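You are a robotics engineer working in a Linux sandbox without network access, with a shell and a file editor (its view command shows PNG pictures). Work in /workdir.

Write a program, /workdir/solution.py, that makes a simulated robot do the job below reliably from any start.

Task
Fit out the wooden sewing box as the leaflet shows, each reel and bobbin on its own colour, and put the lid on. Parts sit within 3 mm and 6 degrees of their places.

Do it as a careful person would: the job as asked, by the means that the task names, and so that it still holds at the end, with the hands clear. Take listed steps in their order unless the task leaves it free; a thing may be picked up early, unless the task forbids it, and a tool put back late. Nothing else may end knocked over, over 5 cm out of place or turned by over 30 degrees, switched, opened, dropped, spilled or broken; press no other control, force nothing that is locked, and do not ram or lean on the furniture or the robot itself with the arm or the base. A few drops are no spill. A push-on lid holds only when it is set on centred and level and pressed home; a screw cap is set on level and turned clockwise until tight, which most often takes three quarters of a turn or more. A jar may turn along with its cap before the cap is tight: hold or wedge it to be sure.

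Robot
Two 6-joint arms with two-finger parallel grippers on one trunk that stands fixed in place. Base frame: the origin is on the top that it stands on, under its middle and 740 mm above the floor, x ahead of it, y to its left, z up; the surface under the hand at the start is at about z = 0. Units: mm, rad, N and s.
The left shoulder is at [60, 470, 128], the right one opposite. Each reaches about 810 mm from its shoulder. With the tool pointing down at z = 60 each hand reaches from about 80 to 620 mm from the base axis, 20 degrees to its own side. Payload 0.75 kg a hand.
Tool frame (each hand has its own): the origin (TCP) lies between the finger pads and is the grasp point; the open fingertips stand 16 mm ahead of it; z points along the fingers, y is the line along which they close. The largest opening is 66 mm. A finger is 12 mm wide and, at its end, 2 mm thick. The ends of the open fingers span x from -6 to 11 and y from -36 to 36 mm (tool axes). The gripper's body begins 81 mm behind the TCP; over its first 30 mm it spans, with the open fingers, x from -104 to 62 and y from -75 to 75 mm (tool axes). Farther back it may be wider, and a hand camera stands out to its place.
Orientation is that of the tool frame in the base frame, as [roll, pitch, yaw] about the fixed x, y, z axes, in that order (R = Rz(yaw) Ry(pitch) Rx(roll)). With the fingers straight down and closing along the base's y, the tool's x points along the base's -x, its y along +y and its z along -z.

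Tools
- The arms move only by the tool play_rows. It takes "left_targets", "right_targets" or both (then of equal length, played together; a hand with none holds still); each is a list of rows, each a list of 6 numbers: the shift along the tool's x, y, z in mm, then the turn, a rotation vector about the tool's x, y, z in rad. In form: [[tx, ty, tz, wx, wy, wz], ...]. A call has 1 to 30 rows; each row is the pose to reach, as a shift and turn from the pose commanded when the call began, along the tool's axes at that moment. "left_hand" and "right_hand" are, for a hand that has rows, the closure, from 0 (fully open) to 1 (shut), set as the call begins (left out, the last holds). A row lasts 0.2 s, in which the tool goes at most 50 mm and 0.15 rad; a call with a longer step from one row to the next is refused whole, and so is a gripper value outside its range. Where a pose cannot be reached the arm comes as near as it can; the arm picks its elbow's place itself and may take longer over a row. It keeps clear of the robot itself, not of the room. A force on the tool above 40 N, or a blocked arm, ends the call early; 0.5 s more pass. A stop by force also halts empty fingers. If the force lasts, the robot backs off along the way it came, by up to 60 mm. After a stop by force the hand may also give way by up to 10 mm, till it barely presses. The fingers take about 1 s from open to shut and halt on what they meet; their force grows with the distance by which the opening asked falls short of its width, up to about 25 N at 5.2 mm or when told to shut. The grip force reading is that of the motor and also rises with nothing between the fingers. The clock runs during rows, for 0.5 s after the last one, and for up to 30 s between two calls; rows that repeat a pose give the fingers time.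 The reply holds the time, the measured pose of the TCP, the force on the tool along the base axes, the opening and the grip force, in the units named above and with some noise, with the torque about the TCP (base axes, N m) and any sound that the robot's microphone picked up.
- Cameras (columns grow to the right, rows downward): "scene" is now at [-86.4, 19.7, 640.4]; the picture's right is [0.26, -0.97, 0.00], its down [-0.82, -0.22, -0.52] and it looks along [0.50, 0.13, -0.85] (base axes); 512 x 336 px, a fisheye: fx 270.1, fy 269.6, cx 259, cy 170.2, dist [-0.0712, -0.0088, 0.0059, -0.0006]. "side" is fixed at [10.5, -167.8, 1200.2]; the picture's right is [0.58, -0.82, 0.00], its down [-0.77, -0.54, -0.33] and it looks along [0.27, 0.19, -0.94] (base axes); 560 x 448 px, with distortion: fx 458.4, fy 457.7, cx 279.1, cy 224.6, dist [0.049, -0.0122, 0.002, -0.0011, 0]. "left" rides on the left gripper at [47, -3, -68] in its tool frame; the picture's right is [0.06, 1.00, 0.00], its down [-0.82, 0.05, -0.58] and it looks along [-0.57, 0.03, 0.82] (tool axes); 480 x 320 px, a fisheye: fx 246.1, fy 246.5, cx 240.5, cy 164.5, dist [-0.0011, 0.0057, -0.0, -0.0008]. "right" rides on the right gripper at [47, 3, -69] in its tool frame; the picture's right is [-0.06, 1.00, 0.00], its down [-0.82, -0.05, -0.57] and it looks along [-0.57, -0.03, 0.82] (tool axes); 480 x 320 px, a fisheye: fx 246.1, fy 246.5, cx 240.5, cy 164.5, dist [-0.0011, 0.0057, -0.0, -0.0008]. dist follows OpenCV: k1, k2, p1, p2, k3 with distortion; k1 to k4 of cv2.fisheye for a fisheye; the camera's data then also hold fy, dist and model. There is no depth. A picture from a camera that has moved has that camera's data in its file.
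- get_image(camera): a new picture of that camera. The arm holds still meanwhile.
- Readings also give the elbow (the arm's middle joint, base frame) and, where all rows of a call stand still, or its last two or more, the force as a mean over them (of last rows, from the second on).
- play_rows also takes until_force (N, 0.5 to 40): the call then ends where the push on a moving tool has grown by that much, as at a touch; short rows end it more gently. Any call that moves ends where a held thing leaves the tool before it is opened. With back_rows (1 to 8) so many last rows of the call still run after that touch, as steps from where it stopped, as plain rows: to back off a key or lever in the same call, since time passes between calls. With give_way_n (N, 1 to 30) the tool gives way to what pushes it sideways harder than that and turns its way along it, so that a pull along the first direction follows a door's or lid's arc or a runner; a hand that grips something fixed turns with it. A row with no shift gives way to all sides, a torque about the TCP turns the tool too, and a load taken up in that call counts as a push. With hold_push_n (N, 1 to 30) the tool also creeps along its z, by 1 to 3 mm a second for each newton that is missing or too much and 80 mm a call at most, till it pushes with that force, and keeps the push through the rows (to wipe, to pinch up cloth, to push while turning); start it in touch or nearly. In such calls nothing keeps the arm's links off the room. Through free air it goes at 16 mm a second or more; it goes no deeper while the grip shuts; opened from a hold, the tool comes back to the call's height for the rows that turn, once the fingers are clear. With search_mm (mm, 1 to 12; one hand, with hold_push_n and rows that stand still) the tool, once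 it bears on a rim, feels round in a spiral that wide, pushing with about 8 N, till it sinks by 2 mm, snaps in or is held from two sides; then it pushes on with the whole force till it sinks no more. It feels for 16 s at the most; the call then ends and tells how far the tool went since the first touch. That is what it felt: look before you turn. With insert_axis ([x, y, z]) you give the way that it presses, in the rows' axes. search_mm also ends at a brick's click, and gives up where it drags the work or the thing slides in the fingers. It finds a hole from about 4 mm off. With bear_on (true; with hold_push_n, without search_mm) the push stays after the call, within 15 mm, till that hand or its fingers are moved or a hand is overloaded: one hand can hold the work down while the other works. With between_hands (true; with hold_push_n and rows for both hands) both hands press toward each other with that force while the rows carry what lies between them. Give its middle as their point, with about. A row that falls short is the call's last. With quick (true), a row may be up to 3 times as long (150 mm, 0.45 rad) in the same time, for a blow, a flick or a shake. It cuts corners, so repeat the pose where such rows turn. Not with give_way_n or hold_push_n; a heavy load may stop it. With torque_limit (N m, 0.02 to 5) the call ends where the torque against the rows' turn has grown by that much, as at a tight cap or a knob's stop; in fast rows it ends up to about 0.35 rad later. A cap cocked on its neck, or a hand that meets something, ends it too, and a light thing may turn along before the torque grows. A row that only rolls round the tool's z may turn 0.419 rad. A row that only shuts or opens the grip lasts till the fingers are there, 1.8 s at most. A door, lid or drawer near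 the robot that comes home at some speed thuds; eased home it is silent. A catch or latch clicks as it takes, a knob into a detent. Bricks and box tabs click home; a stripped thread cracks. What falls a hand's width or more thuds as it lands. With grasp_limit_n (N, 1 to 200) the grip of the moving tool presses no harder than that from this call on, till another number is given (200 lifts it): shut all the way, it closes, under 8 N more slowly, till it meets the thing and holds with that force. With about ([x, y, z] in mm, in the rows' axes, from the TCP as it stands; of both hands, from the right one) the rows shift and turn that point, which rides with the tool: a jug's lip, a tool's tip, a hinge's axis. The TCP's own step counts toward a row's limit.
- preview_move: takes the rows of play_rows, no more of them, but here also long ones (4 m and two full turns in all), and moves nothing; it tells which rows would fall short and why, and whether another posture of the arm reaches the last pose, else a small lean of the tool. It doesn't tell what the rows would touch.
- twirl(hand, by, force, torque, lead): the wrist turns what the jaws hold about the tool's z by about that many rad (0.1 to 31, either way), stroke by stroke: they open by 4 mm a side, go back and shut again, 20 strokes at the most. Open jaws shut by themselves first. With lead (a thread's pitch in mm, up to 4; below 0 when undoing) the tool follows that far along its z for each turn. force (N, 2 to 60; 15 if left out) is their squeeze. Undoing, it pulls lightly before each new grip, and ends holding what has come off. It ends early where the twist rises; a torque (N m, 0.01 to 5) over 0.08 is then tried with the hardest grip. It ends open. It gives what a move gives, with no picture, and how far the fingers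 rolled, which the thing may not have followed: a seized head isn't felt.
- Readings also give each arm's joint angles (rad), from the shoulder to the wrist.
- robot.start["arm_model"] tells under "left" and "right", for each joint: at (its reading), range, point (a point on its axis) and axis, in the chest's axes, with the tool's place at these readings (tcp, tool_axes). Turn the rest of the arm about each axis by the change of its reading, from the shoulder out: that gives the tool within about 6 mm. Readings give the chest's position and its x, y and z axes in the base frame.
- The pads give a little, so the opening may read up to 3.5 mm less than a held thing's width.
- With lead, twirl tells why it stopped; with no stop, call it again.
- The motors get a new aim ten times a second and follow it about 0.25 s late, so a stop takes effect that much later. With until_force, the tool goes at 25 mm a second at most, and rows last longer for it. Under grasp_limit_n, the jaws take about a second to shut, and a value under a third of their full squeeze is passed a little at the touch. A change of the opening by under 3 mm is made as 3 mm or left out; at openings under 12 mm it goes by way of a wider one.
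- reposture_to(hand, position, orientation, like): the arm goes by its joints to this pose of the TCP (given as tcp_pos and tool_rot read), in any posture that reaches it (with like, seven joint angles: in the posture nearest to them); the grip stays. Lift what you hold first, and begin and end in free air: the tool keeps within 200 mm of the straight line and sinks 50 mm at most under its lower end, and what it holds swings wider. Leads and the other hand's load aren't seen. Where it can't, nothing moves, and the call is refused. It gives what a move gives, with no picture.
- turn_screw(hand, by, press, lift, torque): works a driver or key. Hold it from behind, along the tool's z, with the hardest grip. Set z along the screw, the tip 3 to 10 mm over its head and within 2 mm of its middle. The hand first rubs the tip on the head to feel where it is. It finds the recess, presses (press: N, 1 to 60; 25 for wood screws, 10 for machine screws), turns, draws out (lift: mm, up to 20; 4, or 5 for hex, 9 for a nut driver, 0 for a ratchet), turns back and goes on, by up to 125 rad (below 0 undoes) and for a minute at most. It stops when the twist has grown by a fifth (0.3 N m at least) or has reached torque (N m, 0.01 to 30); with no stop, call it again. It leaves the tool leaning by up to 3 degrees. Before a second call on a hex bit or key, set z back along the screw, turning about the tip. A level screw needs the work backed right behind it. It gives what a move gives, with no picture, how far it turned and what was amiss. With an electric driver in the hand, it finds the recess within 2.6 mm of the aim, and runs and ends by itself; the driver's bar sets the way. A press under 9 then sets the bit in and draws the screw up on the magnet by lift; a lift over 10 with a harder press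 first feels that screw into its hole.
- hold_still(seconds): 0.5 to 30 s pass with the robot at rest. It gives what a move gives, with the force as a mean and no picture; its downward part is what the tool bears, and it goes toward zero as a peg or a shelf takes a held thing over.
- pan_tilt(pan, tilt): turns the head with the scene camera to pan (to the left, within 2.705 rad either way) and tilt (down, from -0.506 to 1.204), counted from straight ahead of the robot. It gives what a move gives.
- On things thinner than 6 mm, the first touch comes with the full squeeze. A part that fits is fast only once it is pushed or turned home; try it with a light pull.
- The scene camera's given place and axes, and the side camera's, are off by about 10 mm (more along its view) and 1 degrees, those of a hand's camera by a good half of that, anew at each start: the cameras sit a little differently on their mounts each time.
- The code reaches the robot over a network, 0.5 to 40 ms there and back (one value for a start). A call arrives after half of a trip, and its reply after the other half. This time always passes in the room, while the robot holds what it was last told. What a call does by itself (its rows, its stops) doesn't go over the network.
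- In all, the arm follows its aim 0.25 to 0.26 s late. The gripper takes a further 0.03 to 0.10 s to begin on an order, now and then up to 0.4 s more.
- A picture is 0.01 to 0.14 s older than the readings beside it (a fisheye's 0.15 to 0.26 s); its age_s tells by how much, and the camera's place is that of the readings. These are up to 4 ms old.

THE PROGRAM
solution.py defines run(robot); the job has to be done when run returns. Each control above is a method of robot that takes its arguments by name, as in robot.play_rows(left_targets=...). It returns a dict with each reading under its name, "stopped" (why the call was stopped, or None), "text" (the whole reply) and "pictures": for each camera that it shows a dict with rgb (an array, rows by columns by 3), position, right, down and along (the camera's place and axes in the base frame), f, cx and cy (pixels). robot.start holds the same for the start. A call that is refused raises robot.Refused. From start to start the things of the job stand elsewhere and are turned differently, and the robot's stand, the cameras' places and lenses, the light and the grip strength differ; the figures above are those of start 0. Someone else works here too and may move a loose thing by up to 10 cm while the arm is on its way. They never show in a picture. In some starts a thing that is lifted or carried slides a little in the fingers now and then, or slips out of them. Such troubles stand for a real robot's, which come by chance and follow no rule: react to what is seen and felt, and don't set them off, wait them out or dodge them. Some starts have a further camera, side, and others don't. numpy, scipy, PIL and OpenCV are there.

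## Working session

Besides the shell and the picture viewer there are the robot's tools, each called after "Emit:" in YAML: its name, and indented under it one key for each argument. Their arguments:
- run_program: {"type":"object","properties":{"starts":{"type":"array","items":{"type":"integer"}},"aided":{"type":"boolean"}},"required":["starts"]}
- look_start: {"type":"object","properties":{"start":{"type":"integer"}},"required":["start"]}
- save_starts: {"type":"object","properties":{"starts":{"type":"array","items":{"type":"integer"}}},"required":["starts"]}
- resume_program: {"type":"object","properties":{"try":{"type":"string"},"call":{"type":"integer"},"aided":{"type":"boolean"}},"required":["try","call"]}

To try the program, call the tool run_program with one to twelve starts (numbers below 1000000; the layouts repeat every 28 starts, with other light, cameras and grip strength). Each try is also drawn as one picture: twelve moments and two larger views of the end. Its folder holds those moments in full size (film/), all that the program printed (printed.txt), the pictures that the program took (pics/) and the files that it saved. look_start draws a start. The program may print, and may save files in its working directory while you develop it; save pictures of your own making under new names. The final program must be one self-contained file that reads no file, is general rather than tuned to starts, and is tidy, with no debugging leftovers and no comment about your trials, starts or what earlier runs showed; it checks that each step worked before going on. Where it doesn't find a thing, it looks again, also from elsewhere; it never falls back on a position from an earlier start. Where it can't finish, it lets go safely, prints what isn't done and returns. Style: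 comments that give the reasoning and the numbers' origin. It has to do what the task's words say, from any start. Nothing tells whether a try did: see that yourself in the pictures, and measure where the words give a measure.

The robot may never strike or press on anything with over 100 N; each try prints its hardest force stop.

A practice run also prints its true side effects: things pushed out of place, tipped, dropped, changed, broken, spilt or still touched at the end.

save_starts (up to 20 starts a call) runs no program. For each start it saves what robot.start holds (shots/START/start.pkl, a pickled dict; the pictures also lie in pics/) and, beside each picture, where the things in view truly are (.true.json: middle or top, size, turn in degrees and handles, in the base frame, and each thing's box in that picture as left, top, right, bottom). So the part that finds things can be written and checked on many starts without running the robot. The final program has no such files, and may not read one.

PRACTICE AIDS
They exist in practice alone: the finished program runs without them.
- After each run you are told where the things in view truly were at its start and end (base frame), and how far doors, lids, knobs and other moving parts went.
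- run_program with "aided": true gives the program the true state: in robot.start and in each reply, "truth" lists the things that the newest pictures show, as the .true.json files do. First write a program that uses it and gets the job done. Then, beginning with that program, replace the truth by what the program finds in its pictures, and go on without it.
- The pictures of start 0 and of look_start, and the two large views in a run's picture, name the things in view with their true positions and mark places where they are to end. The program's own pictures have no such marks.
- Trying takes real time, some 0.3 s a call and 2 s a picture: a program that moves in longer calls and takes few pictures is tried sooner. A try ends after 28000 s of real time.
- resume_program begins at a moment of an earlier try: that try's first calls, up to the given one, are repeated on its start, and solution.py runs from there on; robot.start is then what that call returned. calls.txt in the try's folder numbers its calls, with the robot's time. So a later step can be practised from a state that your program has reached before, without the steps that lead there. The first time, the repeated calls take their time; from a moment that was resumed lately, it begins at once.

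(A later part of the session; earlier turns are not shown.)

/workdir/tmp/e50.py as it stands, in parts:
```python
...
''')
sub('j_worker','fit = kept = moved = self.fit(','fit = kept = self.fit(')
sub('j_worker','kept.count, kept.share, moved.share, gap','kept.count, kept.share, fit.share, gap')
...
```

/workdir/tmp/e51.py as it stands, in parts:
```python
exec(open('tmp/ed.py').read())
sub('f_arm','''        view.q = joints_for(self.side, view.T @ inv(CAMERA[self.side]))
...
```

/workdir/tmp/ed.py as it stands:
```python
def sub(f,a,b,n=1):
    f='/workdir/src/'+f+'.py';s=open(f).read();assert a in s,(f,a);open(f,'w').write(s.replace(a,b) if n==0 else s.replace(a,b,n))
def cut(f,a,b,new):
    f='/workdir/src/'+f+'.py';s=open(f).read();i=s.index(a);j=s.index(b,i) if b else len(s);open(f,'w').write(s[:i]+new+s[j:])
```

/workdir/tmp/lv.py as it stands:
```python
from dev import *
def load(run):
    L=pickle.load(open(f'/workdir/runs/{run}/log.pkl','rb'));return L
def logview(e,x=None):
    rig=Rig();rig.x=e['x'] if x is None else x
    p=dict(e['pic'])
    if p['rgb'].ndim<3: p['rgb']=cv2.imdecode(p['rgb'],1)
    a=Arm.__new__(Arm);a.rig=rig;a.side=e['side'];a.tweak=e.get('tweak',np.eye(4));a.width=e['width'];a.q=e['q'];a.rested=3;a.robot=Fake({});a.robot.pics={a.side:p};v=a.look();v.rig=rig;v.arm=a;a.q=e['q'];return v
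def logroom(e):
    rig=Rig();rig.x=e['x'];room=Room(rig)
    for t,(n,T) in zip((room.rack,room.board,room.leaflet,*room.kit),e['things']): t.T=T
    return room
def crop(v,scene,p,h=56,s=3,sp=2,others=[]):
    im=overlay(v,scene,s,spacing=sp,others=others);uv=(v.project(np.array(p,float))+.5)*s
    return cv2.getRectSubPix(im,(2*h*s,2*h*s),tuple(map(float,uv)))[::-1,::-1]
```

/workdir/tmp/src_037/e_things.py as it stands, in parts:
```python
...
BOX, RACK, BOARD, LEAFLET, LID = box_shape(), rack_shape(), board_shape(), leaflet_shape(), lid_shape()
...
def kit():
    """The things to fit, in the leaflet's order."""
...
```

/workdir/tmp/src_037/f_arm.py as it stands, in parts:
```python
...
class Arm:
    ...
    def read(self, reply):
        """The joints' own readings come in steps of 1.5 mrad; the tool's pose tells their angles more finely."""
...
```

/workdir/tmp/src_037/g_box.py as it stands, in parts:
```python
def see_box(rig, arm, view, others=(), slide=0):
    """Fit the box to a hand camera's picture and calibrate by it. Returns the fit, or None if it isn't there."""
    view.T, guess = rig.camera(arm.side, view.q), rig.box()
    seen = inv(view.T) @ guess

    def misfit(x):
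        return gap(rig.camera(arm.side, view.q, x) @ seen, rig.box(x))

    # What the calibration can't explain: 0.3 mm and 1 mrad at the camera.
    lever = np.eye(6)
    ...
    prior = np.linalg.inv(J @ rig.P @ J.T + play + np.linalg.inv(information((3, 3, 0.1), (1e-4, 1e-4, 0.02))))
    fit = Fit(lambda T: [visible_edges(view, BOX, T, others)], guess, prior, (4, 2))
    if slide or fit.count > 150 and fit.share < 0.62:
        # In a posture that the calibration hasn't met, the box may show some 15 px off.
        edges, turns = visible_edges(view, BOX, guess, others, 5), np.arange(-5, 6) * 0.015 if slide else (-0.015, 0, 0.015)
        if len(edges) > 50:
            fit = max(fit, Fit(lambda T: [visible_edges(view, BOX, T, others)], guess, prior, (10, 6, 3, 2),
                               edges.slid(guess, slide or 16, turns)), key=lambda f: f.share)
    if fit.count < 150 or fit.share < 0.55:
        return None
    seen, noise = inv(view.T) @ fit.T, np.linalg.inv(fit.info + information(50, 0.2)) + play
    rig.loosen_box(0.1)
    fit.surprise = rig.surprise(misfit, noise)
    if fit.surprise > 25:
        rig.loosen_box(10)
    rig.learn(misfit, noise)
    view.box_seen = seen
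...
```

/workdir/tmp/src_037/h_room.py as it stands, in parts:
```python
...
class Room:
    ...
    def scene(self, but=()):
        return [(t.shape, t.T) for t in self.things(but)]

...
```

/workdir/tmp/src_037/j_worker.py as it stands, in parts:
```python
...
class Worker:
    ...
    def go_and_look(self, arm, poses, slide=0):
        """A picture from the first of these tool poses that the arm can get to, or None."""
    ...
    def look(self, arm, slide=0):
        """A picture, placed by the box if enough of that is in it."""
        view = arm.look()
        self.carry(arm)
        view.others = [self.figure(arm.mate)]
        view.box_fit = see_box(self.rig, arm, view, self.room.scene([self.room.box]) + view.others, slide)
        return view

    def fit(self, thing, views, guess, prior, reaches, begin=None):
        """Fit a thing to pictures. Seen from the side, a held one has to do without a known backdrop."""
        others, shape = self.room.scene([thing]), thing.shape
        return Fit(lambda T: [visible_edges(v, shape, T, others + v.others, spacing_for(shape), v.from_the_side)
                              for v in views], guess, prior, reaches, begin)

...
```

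```bash
cd /workdir; cat src/l_job.py
```

```text
# ----------------------------------------------------------------------------------------------
# The job
# ----------------------------------------------------------------------------------------------
def rise_of(part, T):
    """The height of a part's underside at T; of a divider or the lid, that of its highest corner."""
    return T[2, 3] + (0 if part.round else np.abs(T[2, :2]) @ part.solids[0][3:5])


class Job(Finder):
    def approach(self, arm, thing, plan):
        """Bring the open hand over a thing and look again. Returns whether the plan still suits."""
        part, start = thing.shape, squared(thing.shape, thing.T)
        target, opening = start @ plan.take, opening_to_take(self.room, plan.span)
        try:
            self.rise(arm)
            self.travel(arm, shifted(target, way_in(target) * (above(target, start) - target)[2, 3]), **arm.opened(opening))
            if not arm.reaches(target):
                raise Trouble("the hand would come too near to the robot")
        except Trouble as trouble:
            note("refused", trouble)
            self.room.refused.append((arm.side, target))
            return False
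        view = self.look(arm)
        arm.plan, thing.T = plan, start
        if arm.mate.held:
            return bool(self.refit(thing, [view], 7))
        self.notice(view, [thing] if part.round else ())
        # The rack's turn may have been settled only now, which swaps a divider's ends.
        if norm(gap(thing.T, start)[3:]) > 0.3:
            return False
        if not self.refit(thing, [view], 7):
            thing.lose()
            self.notice(view)
            return False
        before, now = (pose_costs(self.room, arm.side, T @ plan.take, thing, T, opening, lenient=True) for T in (start, thing.T))
        suits = np.isfinite(now) and now < before + 6
        if not suits and norm(gap(thing.T, start)[:3]) < 3:
            self.room.refused.append((arm.side, target))
        return suits

    def grasp(self, arm, thing):
        """Go down round the thing, shut the fingers, and check that they hold it."""
        plan, target = arm.plan, thing.T @ arm.plan.take
        try:
            arm.come_down(shifted(target, 6 * way_in(target)), way_in(target))
        except Trouble:
            self.room.refused.append((arm.side, target))
            raise
        if self.refit(thing, [self.look(arm)], 2) is False:
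            if not arm.mate.held:
                thing.lose()
            raise Trouble("the " + thing.name + " has been moved")
        # For the 4 mm edges of a lying divider, the fingertips have to bear on what it lies on.
        target = raised(thing.T @ plan.take, -3 if thing.shape.flat and plan.span > 10 else 0)
        arm.creep(np.eye(4), target, 1.2)
        arm.grip(0)
        note("grasp", gap(arm.tool, target)[:3], arm.width)
        if not arm.holds():
            self.let_go(arm, opening_to_take(self.room, plan.span))
            thing.score = 0.0
            if not (thing.shape.round or arm.mate.held):
                thing.lose()
            raise Trouble("the fingers missed the " + thing.name)
        # The pads centre the thing. From here on its axes are those in which it will be left.
        hold = inv(arm.tool) @ thing.T
        hold[1, 3] -= (hold @ plan.take)[1, 3]
        arm.held, thing.handled, thing.taken_at = thing, True, thing.T
        arm.hold = arm.first_hold = hold @ plan.take @ inv(plan.leave)

    def choose(self, thing):
        """The best next move for a thing, of those whose poses the robot allows; a tight one if there is no other."""
        room = self.room
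        for room.gap, room.daring in ((15, 0), (7, 0), (7, 3)):
            for _ in range(25):
                plan = next_move(room, thing)
                if plan is None:
                    break
                # The robot also refuses a pose for which the other arm is in the way.
                arm = self.arms[plan.side]
                self.park(arm.mate)
                poses = squared(thing.shape, thing.T) @ plan.take, plan.goal @ plan.leave
                refused = [(plan.side, T) for T in poses if not arm.reaches(T, False)]
                if not refused:
                    return plan
                note("preview refused", plan.cost)
                room.refused += refused
        room.refused.clear()
        thing.score = 0.0
        raise Trouble("no hand can get at the " + thing.name)

    def fell_in(self, thing):
        """Whether a thing that slipped from the fingers has dropped into its seat."""
        if thing.T is not None and norm(thing.middle - apply(self.rig.box() @ thing.seat, UP * thing.shape.height / 2)) < 4:
            thing.seated = True
            self.inspect(thing, [])
        return thing.seated

    def take(self, thing):
        """Find a thing and pick it up. Returns the arm that holds it, or None if that needs another go."""
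        part = thing.shape
        for _ in range(3):
            if thing.T is None:
                self.seek(thing)
                if self.fell_in(thing):
                    return None
            if thing.T is not None and part.round and (part.shiny or lean(thing.T) > 0.06 or thing.score < part.clear):
                self.study(thing)
            if thing.T is not None:
                break
        else:
            raise Trouble("the " + thing.name + " is not to be found")
        plan = self.choose(thing)
        note("==", thing.name, plan.side, plan.onto, plan.cost, thing.T[:3, 3], lean(thing.T))
        arm = self.arms[plan.side]
        if not self.approach(arm, thing, plan):
            return None
        self.grasp(arm, thing)
        self.lift(arm)
        return arm

    def lift(self, arm):
        """Lift what the hand has just taken. If the rack comes along with a divider, put it back and try again.

        Leant outward by over the slot's play of 2.5 degrees, a divider jams; leant inward, it sheds the rack."""
        rack, start, foot = self.room.rack, arm.tool, arm.held.T[:3, 3]
        racked = arm.held in dict(self.groups(rack)[0]) if rack.T is not None else False
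        for inward in (2 * DEG, 4 * DEG, 6 * DEG):
            if racked:
                turn = rack.T[:3, 0] * inward * round(apply(inv(rack.T), foot)[1] / 32)
                arm.line(pose(foot, rot(turn)) @ pose(-foot) @ start, 8)
            self.rise(arm, 3)
            view = self.measure_load(arm, fresh=True)[0]
            if not racked or inward > 5 * DEG or self.stands(rack, view):
                return
            arm.come_down(raised(start, 20))
            arm.creep(np.eye(4), start, 2)

    def let_go(self, arm, opening, seated=False):
        self.carry(arm)
        arm.grip(opening)
        if arm.held:
            arm.held.seated, arm.held = seated, None
        self.rise(arm, 3)

    def post_helper(self, arm):
        """Bring the other hand's camera to where it sees the held thing from the side, and the box with it."""
        helper, part, seat = arm.mate, arm.held.shape, self.rig.box() @ arm.held.seat
        toward, lens = bearing(helper.side, seat[:3, 3]), self.lens[helper.side]
        options = np.array(list(itertools.product(toward + np.arange(-6, 7) * 0.25, np.array([50, 60, 68]) * DEG,
                                                  (230, 270, 320), (70, 95, 120))))
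        poses = np.array([camera_pose(np.r_[seat[:2, 3], z], *option) for *option, z in options])
        outline = outline_balls(part)[:, :3]
        P = np.vstack([apply(raised(seat, part.gate + 11), outline), apply(raised(seat, 15), outline)])
        shown = np.array([lens.sees(lens.pixels(apply(inv(T @ self.rig.mount(helper.side)), P))).mean() for T in poses])
        azimuth, slant, distance, _ = options.T
        cost = 3 * np.cos(azimuth - heading(seat)) ** 2 + abs(azimuth - toward) / 2 + distance / 100 - 2 * slant - 8 * shown
        poses = poses[np.argsort(cost)]
        for _ in range(3):
            view = self.go_and_look(helper, poses)
            note("helper", view and view.box_fit and view.box_fit.share)
            if view is None or view.box_fit:
                break
            poses = poses[norm(poses[:, :3, 3] - helper.tool[:3, 3], axis=1) > 50]
        return helper if view and view.box_fit else None

    def respin(self, arm, goals, onto):
        """Choose among goals for the held thing as it now sits in the fingers, and a turn about its axis.

        Returns the goal's index; the thing's axes are turned to suit."""
        thing, part = arm.held, arm.held.shape
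        spins = np.array([flat_pose(0, 0, 0, a) for a in np.arange(0, 6.28, np.pi / 12 if part.round else np.pi)])
        cost = np.array([leave_costs(self.room, arm.side, goal @ spins @ inv(arm.hold), thing, goal, onto, arm.plan.span, True)
                         for goal in goals])
        note("spin", cost[0, 0], cost.min(1))
        cost[:, 0] -= 3
        if not np.isfinite(cost.min()):
            raise Trouble("there is no room for the hand as it holds the " + thing.name)
        i, k = np.unravel_index(cost.argmin(), cost.shape)
        arm.hold, arm.first_hold = arm.hold @ inv(spins[k]), arm.first_hold @ inv(spins[k])
        return i

    def arrive(self, arm):
        """Carry the held thing to above its seat, and make sure that the box is still there.

        Returns the arm that watches, if any, and where the thing is to be let go."""
        thing = arm.held
        for attempt in range(3):
            self.rise(arm)
            self.park(arm.mate)
            goals = seat_goals(self.room, thing)
            choice = self.respin(arm, goals, "seat")
            self.travel(arm, above(goals[choice] @ inv(arm.hold), goals[choice]))
            view = self.measure_load(arm)[0]
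            helper = None if thing.shape.round else self.post_helper(arm)
            fits = [v.box_fit for v in (self.measure_load(arm, helper) if helper else [view]) if v.box_fit]
            note("arrive", [(f.count, round(f.share, 2)) for f in fits])
            if any(fit.share > (0.66 if thing.shape is not LID else 0.58) - 0.1 * attempt for fit in fits):
                return helper, thing.shape.leaves[choice]
            self.find_box_again()
        raise Trouble("the box is not where it should be")

    def height(self, arm):
        """How far the held thing is above its seat."""
        self.carry(arm)
        off = inv(self.rig.box() @ arm.held.seat) @ arm.held.T
        note("off", off[:3, 3], rotvec(off) / DEG, arm.force)
        return rise_of(arm.held.shape, off)

    def downhill(self, arm):
        """If a divider or the lid has tipped with one end on the box's rim: the way from that end to the other."""
        part, seat = arm.held.shape, self.rig.box() @ arm.held.seat
        off = inv(seat) @ arm.held.T
        ends = off[2, :2] * part.solids[0][3:5]
        return seat[:3, :2] @ (-np.sign(ends) * (np.abs(ends) > 1.5) * (seat[2, 3] + rise_of(part, off) > RIM - 2))

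    def centre(self, arm, goal):
        """Steer the held thing, at the height that it has, to within 0.8 mm of a goal. Returns the miss."""
        for strides in range(9):
            miss = gap(goal, arm.tool @ arm.hold)
            if norm(miss[:2]) < 0.8 or strides == 8:
                note("centre", strides, miss[:3])
                return norm(miss[:2])
            arm.creep(arm.hold, raised(goal, -miss[2]))

    def press_home(self, arm, helper, at):
        """Lower a divider that is in its slots, or the lid, till it bears on its seat. Returns whether it does."""
        height = self.height(arm)
        for sway in (0, 0.6, 1.2, 1.8):
            # Halfway down, the notches of two dividers meet: that takes short strides again.
            if height > 30 and not sway:
                arm.creep(arm.hold, at(27), 3)
            if height < 15 or arm.creep(arm.hold, at(min(height, 22) - 7), 1, sway):
                arm.creep(arm.hold, at(-3), 2.5 - sway, sway)
            self.measure_load(arm, helper)
            height = self.height(arm)
            # On its seat, the lid's highest corner measures up to 2.3 mm high; caught on the rim, 6 mm.
            if height < (3 if arm.held.shape is LID else 2):
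                return True
            if height > arm.held.shape.free:
                break
            arm.come_down(at(height) @ inv(arm.hold))
        return False

    def insert(self, arm):
        """Fit the held thing in its seat and let go."""
        thing, part = arm.held, arm.held.shape
        helper, leave = self.arrive(arm)

        def at(height):
            return shifted(self.rig.box() @ thing.seat @ pose(UP * height, leave[:3, :3]), doubt)

        # What one picture tells least is how far off a small thing is: each attempt allows for another error.
        sight = unit(thing.middle - (arm.tool @ CAMERA[arm.side])[:3, 3]) * (1, 1, 0) * (part.round and part.width < 40)
        # A long thing tips in the fingers if one end is caught, so it is tried less far past its gate.
        end, bite, aside = leave[2, 3], 9 if part.round else 5, np.zeros(3)
        for attempt in range(6 if part.round else 10):
            doubt = sight * (0, 3, -3, 5.5, 0, -5.5)[attempt % 6] + aside
            if slack(arm.side, arm.joints(at(end) @ inv(arm.hold))) < -0.015:
                raise Trouble("the seat is out of reach as the hand holds the " + thing.name)
            arm.come_down(at(max(part.gate, end) + (8 if part.round else 11)) @ inv(arm.hold))
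            self.measure_load(arm, helper)
            note("over", self.height(arm))
            arm.creep(arm.hold, at(max(part.gate - bite, end)), 1, min(0.4 * attempt, 1.0 if part.round else 1.5))
            if not part.round:
                self.measure_load(arm, helper)
            if self.height(arm) > part.free:
                # It has under 1 mm of play, so the next attempt aims 0.5 mm away from an end that was caught.
                aside = aside if part.round else np.clip(aside + 0.5 * self.downhill(arm), -1, 1)
                continue
            if part.flat:
                # Inside the slots it is aimed at their middle: an end that rubs stays behind, and it jams.
                doubt = np.zeros(3)
                arm.creep(arm.hold, at(part.gate - 13), 2)
                self.measure_load(arm, helper)
                if self.height(arm) > part.free - 3:
                    continue
            if part.round and end < part.gate - bite:
                arm.creep(arm.hold, at(end), 3)
                if self.height(arm) > part.free - 2.5:
                    continue
            # Nothing guides a wide part as it falls the last few mm: off centre it lands on its ring.
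            if part.width > 40 and self.centre(arm, at(end)) > 1.4 + 0.3 * attempt:
                continue
            if part.round or self.press_home(arm, helper, at):
                note("attempts", attempt + 1)
                return self.let_go(arm, opening_to_leave(part.width) + 10 * (part is LID), True)
        raise Trouble("the " + thing.name + " would not go in")

    def set_down(self, arm, goal):
        """Stand or lay the held thing on the table; going 3 mm too low makes sure that it is down."""
        thing = arm.held
        if lean(goal) < 0.1:
            self.respin(arm, [goal], "table")
        self.travel(arm, above(goal @ inv(arm.hold), goal))
        self.measure_load(arm)
        if not arm.reaches(goal @ inv(arm.hold)):
            raise Trouble("the hand would come too near to the robot")
        arm.come_down(raised(goal, 12) @ inv(arm.hold))
        arm.creep(arm.hold, raised(goal, -3), 2)
        self.let_go(arm, arm.plan.span + 12)
        thing.T, thing.score = goal, 0.7
        self.notice(self.look(arm))

    def hand_over(self, giver, goal):
        """Pass the held thing to the other hand."""
        thing, taker = giver.held, giver.mate
        self.park(taker)
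        self.travel(giver, goal @ inv(giver.hold))
        self.measure_load(giver)
        for _ in range(3):
            self.carry(giver)
            options = plans(self.room, thing, thing.T, seat_goals(self.room, thing), "seat", [taker.side], [self.figure(giver)])
            if options and self.approach(taker, thing, options[0]):
                break
        else:
            raise Trouble("the other hand can't take the " + thing.name)
        self.grasp(taker, thing)
        giver.grip(opening_to_take(self.room, giver.plan.span))
        giver.held = None
        giver.line(giver.tool @ pose((0, 0, -50)), 20)
        self.park(giver)
        self.measure_load(taker, fresh=True)

    def deliver(self, arm):
        """Bring the held thing where the arm's plan wants it."""
        thing, plan = arm.held, arm.plan
        if plan.onto == "table":
            return self.set_down(arm, plan.goal)
        if plan.onto == "hand":
            self.hand_over(arm, plan.goal)
            return self.deliver(arm.mate)
        self.insert(arm)
        self.inspect(thing, [self.look(arm)])

    def sits(self, thing, views):
        """Whether these views together show a thing in its seat: True, False, or None if they leave it open."""
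        part, seat = thing.shape, self.rig.box() @ thing.seat
        prior = information((3, 3, 1.5), 0.08 if part.round else 0.02)
        fit = max((self.fit(thing, views, raised(seat, dz), prior, (4, 3, 2)) for dz in (0, 4, 8)),
                  key=lambda f: f.share - 0.01 * (f.T[2, 3] - seat[2, 3]))
        exact = self.fit(thing, views, seat, information(0.3, 0.005), (3, 2))
        off = inv(seat) @ fit.T
        aside = norm(apply(off, UP * part.height / 2)[:2])
        note("sits", thing.name, len(views), fit.count, fit.share, exact.share, aside, rise_of(part, off), lean(off) / DEG)
        # Edges alone won't do: the bare post has the thimble's, and the yellow bobbin has few on its yellow spot.
        there = not part.round or any(presence(v, part, seat, self.backdrop(v, [thing])[0]) > 1 / 3 for v in views)
        note("there", there)
        # Just inside the task's 3 mm and 6 degrees. A reel or bobbin that is down on its peg can't lean.
        within = aside < 2.8 and rise_of(part, off) < 2.5 and (part.flips or lean(off) < 5.5 * DEG)
        if there and within and fit.count > 20 and fit.share > 0.45:
            return True
        elsewhere = fit.share > max(0.45, exact.share + 0.12) or exact.share < 0.2 and thing.name != "yellow bobbin"
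        return False if fit.count > 60 and (elsewhere or not there) else None

    def inspect(self, thing, first):
        """Make sure that a thing sits, with up to four views if the first don't show it. One that doesn't is loose again."""
        part, views, verdict = thing.shape, [], None
        more = self.close_views(apply(self.rig.box() @ thing.seat, UP * part.height), 200 + part.half_length / 2, 30)
        for count, view in enumerate(itertools.chain(first, more), 1):
            if view.box_seen is not None:
                views.append(view)
            for seen in views:
                seen.T = self.rig.box() @ inv(seen.box_seen)
            scene = self.room.scene([thing])
            views = [v for v in views if self.in_view(v, part, self.rig.box() @ thing.seat, scene + v.others) > 0.2]
            # A wide part has play in its ring, and one view can't tell its height from its place.
            if count >= len(first) and len(views) > (part.width > 40):
                verdict = self.sits(thing, views)
            if verdict or len(views) > 3:
                break
        if verdict is False:
            thing.seated, thing.T, thing.score = False, self.rig.box() @ thing.seat, 0.0

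    def put_aside(self, arm):
        """Change the arm's plan: the held thing goes onto the table, to be taken anew."""
        thing, plan = arm.held, arm.plan
        # A divider that is held by its edges can only be laid flat.
        rests = LYING_DIVIDER if thing.shape.flat and plan.span > 10 else [np.eye(4)]
        outline, yaws = outline_balls(thing.shape), heading(thing.taken_at) + np.arange(12) * np.pi / 6
        for place in [*free_spots(self.room, thing, [arm.side], 8), thing.taken_at[:2, 3]]:
            goals = np.array([flat_pose(*place, 0, yaw) @ rest for yaw in yaws for rest in rests])
            cost = pose_costs(self.room, arm.side, goals @ inv(arm.hold), thing, goals[0], plan.span + 12)
            room_left = self.room.distances(placed(goals, outline[:, :3]), outline[:, 3], [thing], [(self.room.feet, np.eye(4))])
            cost += np.where(room_left[:, 1:].min(1) > 4, 0, np.inf)
            if np.isfinite(cost.min()):
                plan.goal, plan.onto = goals[cost.argmin()], "table"
                return

    def recover(self):
        """After trouble, lift the hands clear and see what they still hold."""
        for arm in self.arms.values():
            try:
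                arm.play([arm.aim])
                if arm.held and not arm.holds():
                    self.carry(arm)
                    arm.held.lose()
                    arm.held = None
                self.rise(arm)
                if arm.held:
                    self.measure_load(arm)
                    self.rise(arm)
            except FAULTS:
                continue

    def holder(self):
        return next((arm for arm in self.arms.values() if arm.held), None)

    def fit_in(self, thing):
        """Take a thing to its seat, by way of the table or the other hand if need be. Returns whether it sits."""
        troubles = 0
        self.room.refused.clear()
        for _ in range(30):
            if thing.seated or troubles > (11 if self.holder() else 7):
                break
            try:
                arm = self.holder() or self.take(thing)
                if arm:
                    self.deliver(arm)
            except FAULTS as trouble:
                note("TROUBLE", repr(trouble))
                print(trouble)
                troubles += 1
                self.recover()
                # A new grasp may help; but a divider or the lid is awkward to put down, so it gets more tries first.
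                if self.holder() and troubles % (2 if thing.shape.round else 4) == 0:
                    self.put_aside(self.holder())
        if self.holder():
            raise Trouble("the " + thing.name + " can't be put down")
        return thing.seated

    def fit_all(self, things):
        """Fit these things in their order and look them over; what doesn't sit then gets a second go."""
        for _ in range(2):
            for thing in things:
                TAG[0] = thing.name
                if not self.fit_in(thing) and not thing.shape.round:
                    return False
            TAG[0] = "review"
            views = list(itertools.islice(self.close_views(apply(self.rig.box(), UP * 30), 250, 20), 2))
            for thing in [t for t in things if t.seated]:
                self.inspect(thing, views)
            if all(thing.seated for thing in things):
                return True
        return False

    def work(self):
        *parts, lid = self.room.kit
        self.get_ready()
        self.sweep(np.ones(len(TABLE_POINTS), np.float32), lambda: all(t.score > t.shape.clear for t in parts[3:]))
        for large in (self.room.board, lid, self.room.rack):
            self.examine(large)
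        if self.fit_all(parts[:3]) and self.fit_all(parts):
            self.fit_all([lid])

    def stand_down(self, arm):
        """Take a hand clear of the work. What it still holds is lowered till it bears on something, and left there."""
        if arm.held:
            self.carry(arm)
            lowest = apply(arm.held.T, outline_balls(arm.held.shape)[:, :3])[:, 2].min()
            with contextlib.suppress(Trouble):
                arm.creep(np.eye(4), raised(arm.tool, -lowest - 3), 4)
            self.let_go(arm, arm.plan.span + 12)
        self.park(arm)


def run(robot):
    job = Job(robot)
    try:
        job.work()
    except FAULTS as trouble:
        print(trouble)
    for arm in job.arms.values():
        try:
            job.stand_down(arm)
        except FAULTS as trouble:
            print(trouble)
    left = [thing.name for thing in job.room.kit if not thing.seated]
    print("Not done: " + ", ".join(left) if left else "The box is fitted out and its lid is on.")
```

```bash
cd /workdir; cat tmp/t20.py; ls runs | tail -15; grep -n "lid" runs/037_start118/notes.txt | cut -c1-170 | head -150
```

```text
exec(open('tmp/lv.py').read())
import sys,glob,multiprocessing as mp
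def boxfit(rig,arm,view,others,guess,slide=16):
    view.T=rig.camera(arm.side,view.q)
    prior=information((4,4,3),(0.015,0.015,0.02))
    fit = Fit(lambda T: [visible_edges(view, BOX, T, others)], guess, prior, (4, 2))
    edges, turns = visible_edges(view, BOX, guess, others, 5), (-0.015, 0, 0.015)
    if len(edges) > 50 and fit.share<0.62:
        fit = max(fit, Fit(lambda T: [visible_edges(view, BOX, T, others)], guess, prior, (10, 6, 3, 2),edges.slid(guess, slide, turns)), key=lambda f: f.share)
    return fit
def one(r):
    L=load(r)['log'];out=[]
    js=[j for j,e in enumerate(L) if e['held']=='lid']
    js=[j for j in range(js[0]+1,min(js[-1]+2,len(L)))] if js else []
    for j in js[:4]+js[-2:]:
        e=L[j]
        room=logroom(e)
        for t,s in zip(room.kit,e['seated']): t.seated=s
        v=logview(dict(e,tweak=np.eye(4)));o='left' if e['side']=='right' else 'right'
        others=room.scene([room.box])+[arm_figure(o,room.rig.tool(o,e['other'][0]),*e['other'])]
        f=boxfit(room.rig,v.arm,v,others,room.rig.box())
        ws=[]
        for d in ((45,0),(0,-40),(-30,30)):
            x=room.rig.x.copy();room.rig.x[30:32]+=d;oth=room.scene([room.box])+others[-1:]
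            w=boxfit(room.rig,v.arm,v,oth,room.rig.box());room.rig.x=x
            if norm(gap(w.T,f.T)[:2])>6 and w.count>150: ws.append(w.share)
        out.append((r,j,bool(e['held']),f.count,f.share,max(ws,default=0)))
    return out
R=[d[5:] for d in sorted(glob.glob('runs/03[67]_start*'))]
with mp.Pool(2) as p: res=sum(p.map(one,R),[])
for r in R:
    for h in (True,False):
        a=[x for x in res if x[0]==r and x[2]==h]
        print(r,'holder' if h else 'helper',' '.join('%d:%.2f(%.2f)'%x[3:] for x in a),end=' | ' if h else '\n')
036_start96
036_start98
036_start99
037_start113
037_start114
037_start117
037_start118
037_start119
037_start120
037_start121
037_start122
037_start4
037_start96
037_start98
037_start99
3:  2 lid 0.88
20: 13 lid 0.91
49: 18 large lid 40 0.44 0.56 234 0.97 [-3.5  1.8]
51: 19 large lid 40 0.70 0.91 416 0.97 [1.8 1. ]
57: 21 large lid 40 0.70 0.69 309 0.98 [-0.7 -1.3]
521:204 == lid right seat 0.27 [ 327.6 -494.4    0. ] 0.00
522:205 large lid 40 0.65 0.62 266 0.91 [-0.6 -0. ]
523:205 refit lid 430 0.90 [0. 0. 1.]
524:206 refit lid 374 0.88 [-0.2  0.2  0.2]
604:267 TROUBLE Trouble('the lid would not go in')
657:310 sits lid 1 343 0.65 0.65 0.70 0.03 0.09
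659:312 sits lid 1 251 0.73 0.73 0.36 1.18 0.23
```

```bash
cd /workdir; sed -n 521,662p runs/037_start118/notes.txt | cut -c1-140
```

```text
204 == lid right seat 0.27 [ 327.6 -494.4    0. ] 0.00
205 large lid 40 0.65 0.62 266 0.91 [-0.6 -0. ]
205 refit lid 430 0.90 [0. 0. 1.]
206 refit lid 374 0.88 [-0.2  0.2  0.2]
206 grasp [-0.2  0.3 -0.2] 27.40
207 load 301 0.94 0.94 [ 0.1 -0.2  0.   0.2 -0.5  0. ] w 27.40
207 spin 0.16 [0.2]
208 load 228 0.83 0.83 [-0.2  0.1  0.1 -0.   0.   0. ] w 27.40
209 helper None
210 helper None
211 helper None
211 arrive []
211 box 0.85
212 calibrate left (961, (0.83), 0)
213 calibrate left (1073, (0.79), 2)
214 calibrate left (1036, (0.83), 2)
214 spin 0.16 [0.2]
215 load 238 0.81 0.81 [-0.2  0.1 -0.  -0.1 -0.   0. ] w 27.40
216 helper None
217 helper None
218 helper None
218 arrive []
218 box 0.86
219 calibrate left (970, (0.82), 0)
220 calibrate left (1078, (0.8), 2)
221 calibrate left (1036, (0.82), 1)
221 spin 0.16 [0.2]
222 load 235 0.80 0.80 [-0.2  0.1 -0.  -0.1 -0.1 -0. ] w 27.40
223 helper None
224 helper None
225 helper 0.57
227 load 893 0.91 0.91 [-0.4  0.2 -0.1 -0.  -0.   0. ] w 27.40
227 arrive [(467, (0.58))]
229 load 861 0.86 0.86 [-0.2 -0.3 -0.2 -0.   0.1 -0.1] w 27.40
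229 off [ 1.5 -0.8 13.7] [-0.1 -0.3  0.2] [1.  2.6 0.5]
229 over 14.50
231 load 829 0.87 0.87 [ 0.3  0.6 -0.3 -0.8 -0.   0.3] w 27.40
231 off [-0.9  0.4  6.7] [-0.4  0.2 -0.2] [ 2.3  8.3 14.3]
233 load 867 0.87 0.87 [-0.9 -0.4  0.1 -0.  -0.6 -0.2] w 27.40
233 off [-0.5 -2.  13.5] [-0.4  0.1  0.1] [ 4.6 10.1 -0.7]
233 over 14.53
235 load 854 0.77 0.77 [-0.1 -0.2 -0.5 -0.5  0.6  0.1] w 27.40
235 off [-0.1  0.4  6.9] [ 0.2 -0.3 -0.3] [1.9 2.9 2.7]
237 load 868 0.87 0.87 [ 0.1  0.6  0.4 -0.1 -0.   0.1] w 27.40
237 off [ 0.6 -0.6 15.5] [-0.2 -0.  -0. ] [1.2 1.6 0.5]
237 over 15.88
239 load 753 0.81 0.81 [-0.4  0.8 -0.2 -1.3 -1.1  0.1] w 27.40
239 off [ 0.  -0.8  3.9] [-1.7 -0.  -0. ] [-0.9  0.   8.8]
241 load 866 0.86 0.86 [-0.7 -0.2  0.1  0.1 -1.2 -0.2] w 27.40
241 off [-0.  -0.2 14.9] [-0.7  0.8  0.1] [ 4.7 10.1 -1.1]
241 over 17.82
243 load 833 0.83 0.83 [ 0.3 -0.5 -0.3  0.5  1.1 -0.1] w 27.40
243 off [0.2 1.6 5. ] [ 1.3 -0.1 -0. ] [-3.5 -7.8  0.3]
245 load 876 0.86 0.86 [0.1 0.2 0.3 0.2 0.1 0.1] w 27.40
245 off [ 0.2  0.1 17. ] [ 0.2 -0.  -0. ] [ 3.9  9.3 -0.4]
245 over 17.44
247 load 740 0.82 0.82 [-0.   0.1 -0.2  0.1 -0.5 -0.2] w 27.40
247 off [-0.4  1.1  3.5] [-0.   0.5  0.1] [ 1.8 -1.4  2.5]
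249 load 881 0.85 0.85 [-0.  -0.   0.  -0.  -0.1 -0.1] w 27.40
249 off [-0.5 -0.7 16.8] [-0.   0.  -0.1] [ 4.5  9.2 -0.5]
249 over 16.83
251 load 786 0.82 0.82 [ 0.1  0.2  0.1  0.2 -0.5  0.1] w 27.40
251 off [-0.1  0.4  5. ] [-0.1  0.6  0.1] [ 0.3 -1.   2.9]
253 load 873 0.88 0.88 [-0.2 -0.2 -0.1 -0.1 -0.  -0.1] w 27.40
253 off [-0.4 -1.  15.4] [-0.2 -0.   0.1] [ 4.   9.9 -0.5]
253 over 15.63
255 load 855 0.80 0.80 [ 0.1  0.1 -0.2 -0.3  0.6 -0. ] w 27.40
255 off [-0.   1.8  6.6] [ 0.5 -0.2  0.1] [-2.8 -7.5 -2.8]
257 load 872 0.88 0.88 [-0.2 -0.2  0.1 -0.  -0.   0.1] w 27.40
257 off [ 0.5 -0.4 16.3] [-0.1 -0.1 -0.2] [ 4.3  9.2 -0.2]
257 over 16.84
259 load 865 0.75 0.75 [ 0.5  0.3 -0.  -0.3  0.7  0.2] w 27.40
259 off [0.1 0.6 7.7] [ 0.6 -0.1 -0.2] [-0.5 -4.   2.8]
261 load 887 0.84 0.84 [ 0.2  0.3  0.  -0.  -0.1  0. ] w 27.40
261 off [ 0.  -0.  17.5] [-0.   0.  -0.1] [ 2.9  7.1 -1.1]
261 over 17.58
263 load 833 0.82 0.82 [ 0.5  0.2  0.1 -0.4  0.3  0.1] w 27.40
263 off [0.2 0.2 6.6] [-0.1 -0.  -0.1] [-1.5 -4.   1.4]
265 load 888 0.85 0.85 [-0.5 -0.2 -0.   0.   0.1 -0.1] w 27.40
265 off [-0.  -0.5 16.3] [ 0.1 -0.1  0.2] [ 4.1  9.2 -1.5]
265 over 16.71
267 load 835 0.82 0.82 [ 0.3  0.5 -0.  -0.7 -0.2  0.2] w 27.40
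267 off [-0.1 -0.   5.9] [-0.4  0.  -0. ] [-1.9 -5.7  0.2]
267 TROUBLE Trouble('the lid would not go in')
268 load 212 0.83 0.83 [ 0.3  0.   0.1 -0.2 -0.2 -0. ] w 27.40
268 spin 0.36 [0.4]
269 load 258 0.72 0.72 [ 0.4 -0.   0.1 -0.2 -0.2 -0.1] w 27.40
270 helper None
271 helper None
272 helper 0.60
274 load 901 0.86 0.86 [-0.7 -0.5  0.   0.1  0.1 -0.1] w 27.40
274 arrive [(485, (0.6))]
276 load 878 0.86 0.86 [ 0.2  0.   0.  -0.1 -0.  -0. ] w 27.40
276 off [-0.  -0.8 15.2] [-0.1 -0.2  0.1] [-0.3  0.9  1.4]
276 over 15.81
278 load 733 0.81 0.81 [-0.5  0.8 -0.5 -1.3 -0.9 -0. ] w 27.40
278 off [-0.3 -0.6  3.8] [-1.6  0.   0.1] [ 0.2 -1.1  7.2]
280 load 879 0.85 0.85 [-0.4 -0.3 -0.1 -0.3 -0.4 -0.2] w 27.40
280 off [-0.3  0.2 16.3] [-0.2  0.   0.4] [ 3.8  9.3 -0.8]
280 over 16.59
282 load 857 0.79 0.79 [ 0.4  0.1 -0.1 -0.   1.1  0.2] w 27.40
282 off [-0.4  1.3  8.1] [ 1.  -0.2 -0.4] [2.3 0.3 3.3]
284 load 866 0.86 0.86 [-0.1 -0.   0.  -0.2 -0.2 -0. ] w 27.70
284 off [ 1.1  0.5 15. ] [-0.1 -0.2  0.2] [ 4.1  9.9 -1.3]
284 over 15.58
286 load 861 0.76 0.76 [ 0.6  0.2 -0.3 -0.4  1.1  0.1] w 27.70
286 off [0.1 1.  7.3] [ 0.8 -0.3 -0.2] [-1.9 -2.3  0.2]
288 load 874 0.85 0.85 [ 0.1  0.2  0.2  0.  -0.1  0.1] w 27.70
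288 off [ 1.1 -0.1 13.5] [-0.1 -0.3 -0.3] [-2.  -3.5 -2.4]
288 over 14.31
290 load 728 0.80 0.80 [-0.2  0.9 -0.4 -1.2 -1.   0.2] w 27.70
290 off [-0.2 -0.3  3.8] [-1.6  0.   0.1] [1.5 3.5 8.1]
292 load 878 0.90 0.90 [ 0.6  0.6 -0.4 -0.2 -0.4 -0.1] w 27.70
292 off [ 1.7  0.2 15.5] [-0.2  0.1  0.2] [ 2.9  8.9 -0.9]
292 over 16.12
294 load 852 0.76 0.76 [-0.9 -1.1  0.4 -0.2  0.8  0.1] w 27.70
294 off [-1.3  0.5  7.3] [ 0.4 -0.1 -0.3] [-1.8 -1.2  1.8]
296 load 880 0.86 0.86 [ 0.1  0.4 -0.3 -0.1 -0.2  0.1] w 27.70
296 off [ 0.7  0.1 15.2] [-0.3 -0.   0. ] [ 3.9  9.  -1.8]
296 over 15.67
298 load 735 0.78 0.78 [0.5 0.1 0.2 0.1 0.5 0.2] w 27.70
298 off [1.2 1.4 3.4] [ 0.6 -0.1  0. ] [-2.5 -6.  -1.9]
300 load 882 0.85 0.85 [-0.3 -0.1 -0.3  0.1 -0.4 -0.2] w 27.70
300 off [ 0.3  0.8 16.3] [-0.1  0.1  0.3] [0.4 0.3 0.8]
300 over 16.66
302 load 789 0.78 0.78 [-0.3 -0.4 -0.5  0.6 -0.5 -0.1] w 27.70
302 off [-1.2  1.2  4.5] [0.2 0.9 0.2] [ 0.2 -3.3  9.1]
304 load 876 0.86 0.86 [-0.4 -0.   0.4  0.3 -0.5 -0.1] w 27.70
304 off [ 0.4  0.2 14.3] [-0.2  0.3  0. ] [-2.  -2.4 -0.3]
304 over 15.39
306 load 645 0.75 0.75 [-0.6 -0.5 -0.4 -0.2  0.1 -0. ] w 27.70
306 off [-0.4  0.6  1.6] [ 0.1 -0.1 -0.2] [1.9 3.6 6.8]
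306 off [-0.4  0.6  1.6] [ 0.1 -0.1 -0.2] [1.9 3.6 6.8]
308 load 622 0.76 0.76 [ 0.3  0.1 -0.2 -0.4  0.7  0. ] w 27.70
308 off [-0.8  0.7  1.6] [ 0.  -0.2 -0.1] [ 0.3  3.4 12.4]
308 attempts 8
310 sits lid 1 343 0.65 0.65 0.70 0.03 0.09
310 there True
312 sits lid 1 251 0.73 0.73 0.36 1.18 0.23
312 there True
```

```bash
cd /workdir; nproc; time ./py tmp/t20.py
```

```text
2
036_start100 holder 312:0.47(0.13) 319:0.50(0.16) 167:0.57(0.19) | 036_start100 helper 347:0.69(0.30) 368:0.65(0.31) 378:0.91(0.44)
036_start107 holder 369:0.49(0.29) 377:0.47(0.30) 217:0.47(0.20) | 036_start107 helper 397:0.60(0.24) 400:0.58(0.24) 321:0.88(0.40)
036_start111 holder 330:0.43(0.21) 309:0.44(0.18) 267:0.49(0.21) | 036_start111 helper 489:0.77(0.53) 489:0.76(0.56) 273:0.83(0.43)
036_start112 holder 399:0.66(0.22) 407:0.64(0.22) 117:0.72(0.30) | 036_start112 helper 327:0.62(0.34) 310:0.59(0.30) 341:0.81(0.26)
036_start113 holder 304:0.42(0.23) 167:0.60(0.28) | 036_start113 helper 479:0.51(0.47) 431:0.55(0.36) 390:0.62(0.35) 247:0.62(0.47)
036_start114 holder 408:0.59(0.23) 422:0.55(0.21) 176:0.59(0.27) | 036_start114 helper 396:0.75(0.22) 391:0.74(0.21) 305:0.84(0.36)
036_start115 holder 325:0.35(0.17) 267:0.40(0.20) 325:0.50(0.27) | 036_start115 helper 367:0.56(0.32) 360:0.54(0.33) 291:0.86(0.51)
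036_start116 holder 342:0.46(0.32) 328:0.47(0.15) 216:0.41(0.20) | 036_start116 helper 449:0.57(0.39) 449:0.58(0.41) 255:0.82(0.45)
036_start4 holder 392:0.36(0.14) 384:0.38(0.16) 237:0.57(0.24) | 036_start4 helper 494:0.61(0.48) 494:0.61(0.45) 378:0.82(0.52)
036_start96 holder 425:0.72(0.31) 426:0.67(0.28) 241:0.71(0.17) | 036_start96 helper 481:0.57(0.35) 460:0.55(0.32) 343:0.70(0.45)
036_start98 holder 0:0.00(0.00) 0:0.00(0.00) 0:0.00(0.00) 0:0.00(0.00) 0:0.00(0.00) 28:0.54(0.00) | 036_start98 helper 
036_start99 holder  | 036_start99 helper 
037_start113 holder 255:0.56(0.20) 206:0.61(0.18) 210:0.62(0.26) | 037_start113 helper 357:0.62(0.36) 374:0.57(0.32) 271:0.70(0.44)
037_start114 holder 397:0.62(0.18) 397:0.57(0.24) 274:0.58(0.22) | 037_start114 helper 424:0.67(0.19) 424:0.70(0.19) 283:0.78(0.28)
037_start117 holder 377:0.35(0.19) 372:0.33(0.21) 309:0.46(0.27) | 037_start117 helper 509:0.58(0.34) 465:0.57(0.28) 266:0.81(0.59)
037_start118 holder 355:0.40(0.20) 290:0.43(0.23) | 037_start118 helper 437:0.55(0.34) 477:0.32(0.34) 486:0.48(0.40) 339:0.73(0.47)
037_start119 holder 454:0.51(0.32) 454:0.51(0.31) 253:0.51(0.28) | 037_start119 helper 519:0.56(0.32) 520:0.59(0.35) 271:0.77(0.33)
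037_start120 holder 366:0.59(0.20) 372:0.56(0.19) 203:0.62(0.26) | 037_start120 helper 451:0.73(0.51) 438:0.75(0.48) 302:0.88(0.26)
037_start121 holder 425:0.61(0.18) 421:0.57(0.20) 225:0.56(0.20) | 037_start121 helper 518:0.65(0.40) 439:0.61(0.42) 401:0.87(0.26)
037_start122 holder 482:0.50(0.15) 470:0.53(0.21) 281:0.63(0.13) | 037_start122 helper 418:0.59(0.28) 418:0.60(0.38) 383:0.86(0.44)
037_start4 holder 320:0.42(0.20) 322:0.40(0.19) 246:0.38(0.21) | 037_start4 helper 498:0.61(0.51) 492:0.64(0.48) 352:0.83(0.53)
037_start96 holder 374:0.75(0.33) 370:0.66(0.31) 237:0.69(0.18) | 037_start96 helper 489:0.57(0.41) 499:0.56(0.42) 341:0.76(0.44)
037_start98 holder 315:0.40(0.19) 333:0.42(0.16) 279:0.54(0.25) | 037_start98 helper 319:0.59(0.29) 319:0.61(0.35) 269:0.90(0.42)
037_start99 holder 369:0.47(0.22) 349:0.36(0.14) 225:0.52(0.23) | 037_start99 helper 461:0.54(0.46) 456:0.65(0.33) 305:0.88(0.42)
real	0m40.515s
user	1m12.473s
sys	0m0.643s
```

```bash
cd /workdir; cat > tmp/e1.py <<'EOF'
exec(open('tmp/ed.py').read())
sub('g_box','''def see_box(rig, arm, view, others=(), slide=0):
    """Fit the box to a hand camera's picture and calibrate by it. Returns the fit, or None if it isn't there."""''',
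'''def see_box(rig, arm, view, others=(), slide=0, least=0.55):
    """Fit the box to a hand camera's picture and calibrate by it.

    Returns the fit, or None if less than the given share of the box's edges is found."""''',1)
sub('g_box','fit.share < 0.55:','fit.share < least:',1)
sub('j_worker','''        view.box_fit = see_box(self.rig, arm, view, self.room.scene([self.room.box]) + view.others, slide)
''','''        # The lid's glass dims the box's edges, the most for the hand that holds the lid.
        least = {arm.held: 0.35, arm.mate.held: 0.48}.get(self.room.kit[-1], 0.55)
        view.box_fit = see_box(self.rig, arm, view, self.room.scene([self.room.box]) + view.others, slide, least)
''',1)
sub('l_job','view = self.go_and_look(helper, poses)','view = self.go_and_look(helper, poses, 25)',1)
sub('l_job','''            if any(fit.share > (0.66 if thing.shape is not LID else 0.58) - 0.1 * attempt for fit in fits):
''','''            # Through the lid's glass the box is dim, so there it will also do that both cameras find it.
            plain = any(fit.share > (0.58 if thing.shape is LID else 0.66) - 0.1 * attempt for fit in fits)
            if plain or thing.shape is LID and len(fits) > 1:
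''',1)
EOF
./py tmp/e1.py; grep -n "class Thing" -A22 src/*.py | head -60; ./build; grep -n "see_box(" src/*.py
```

```text
src/e_things.py:169:class Thing:
src/e_things.py-170-    """A shape in the room at the pose T (None while unknown), perhaps with a seat in the box.
src/e_things.py-171-
src/e_things.py-172-    score: how well a hand camera's picture last bore that pose out. last: where it was before it went missing."""
src/e_things.py-173-
src/e_things.py-174-    def __init__(self, name, shape, seat=None):
src/e_things.py-175-        self.name, self.shape, self.seat = name, shape, seat
src/e_things.py-176-        self.T, self.last, self.taken_at, self.score, self.not_at = None, None, None, 0.0, []
src/e_things.py-177-        self.seated = self.handled = False
src/e_things.py-178-
src/e_things.py-179-    def lose(self):
src/e_things.py-180-        self.last = self.last if self.T is None else self.T
src/e_things.py-181-        self.T, self.seated, self.score = None, False, 0.0
src/e_things.py-182-
src/e_things.py-183-    @property
src/e_things.py-184-    def middle(self):
src/e_things.py-185-        return apply(self.T, (0, 0, self.shape.height / 2))
src/e_things.py-186-
src/e_things.py-187-
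src/e_things.py-188-def kit():
src/e_things.py-189-    """The things to fit, in the leaflet's order."""
src/e_things.py-190-    things = [Thing("long divider", LONG_DIVIDER, flat_pose(0, 0, FLOOR))]
src/e_things.py-191-    things += [Thing("short divider", SHORT_DIVIDER, flat_pose(x, 0, FLOOR, np.pi / 2)) for x in (-44, 44)]
src/g_box.py:1:def see_box(rig, arm, view, others=(), slide=0, least=0.55):
src/j_worker.py:149:        view.box_fit = see_box(self.rig, arm, view, self.room.scene([self.room.box]) + view.others, slide, least)
```

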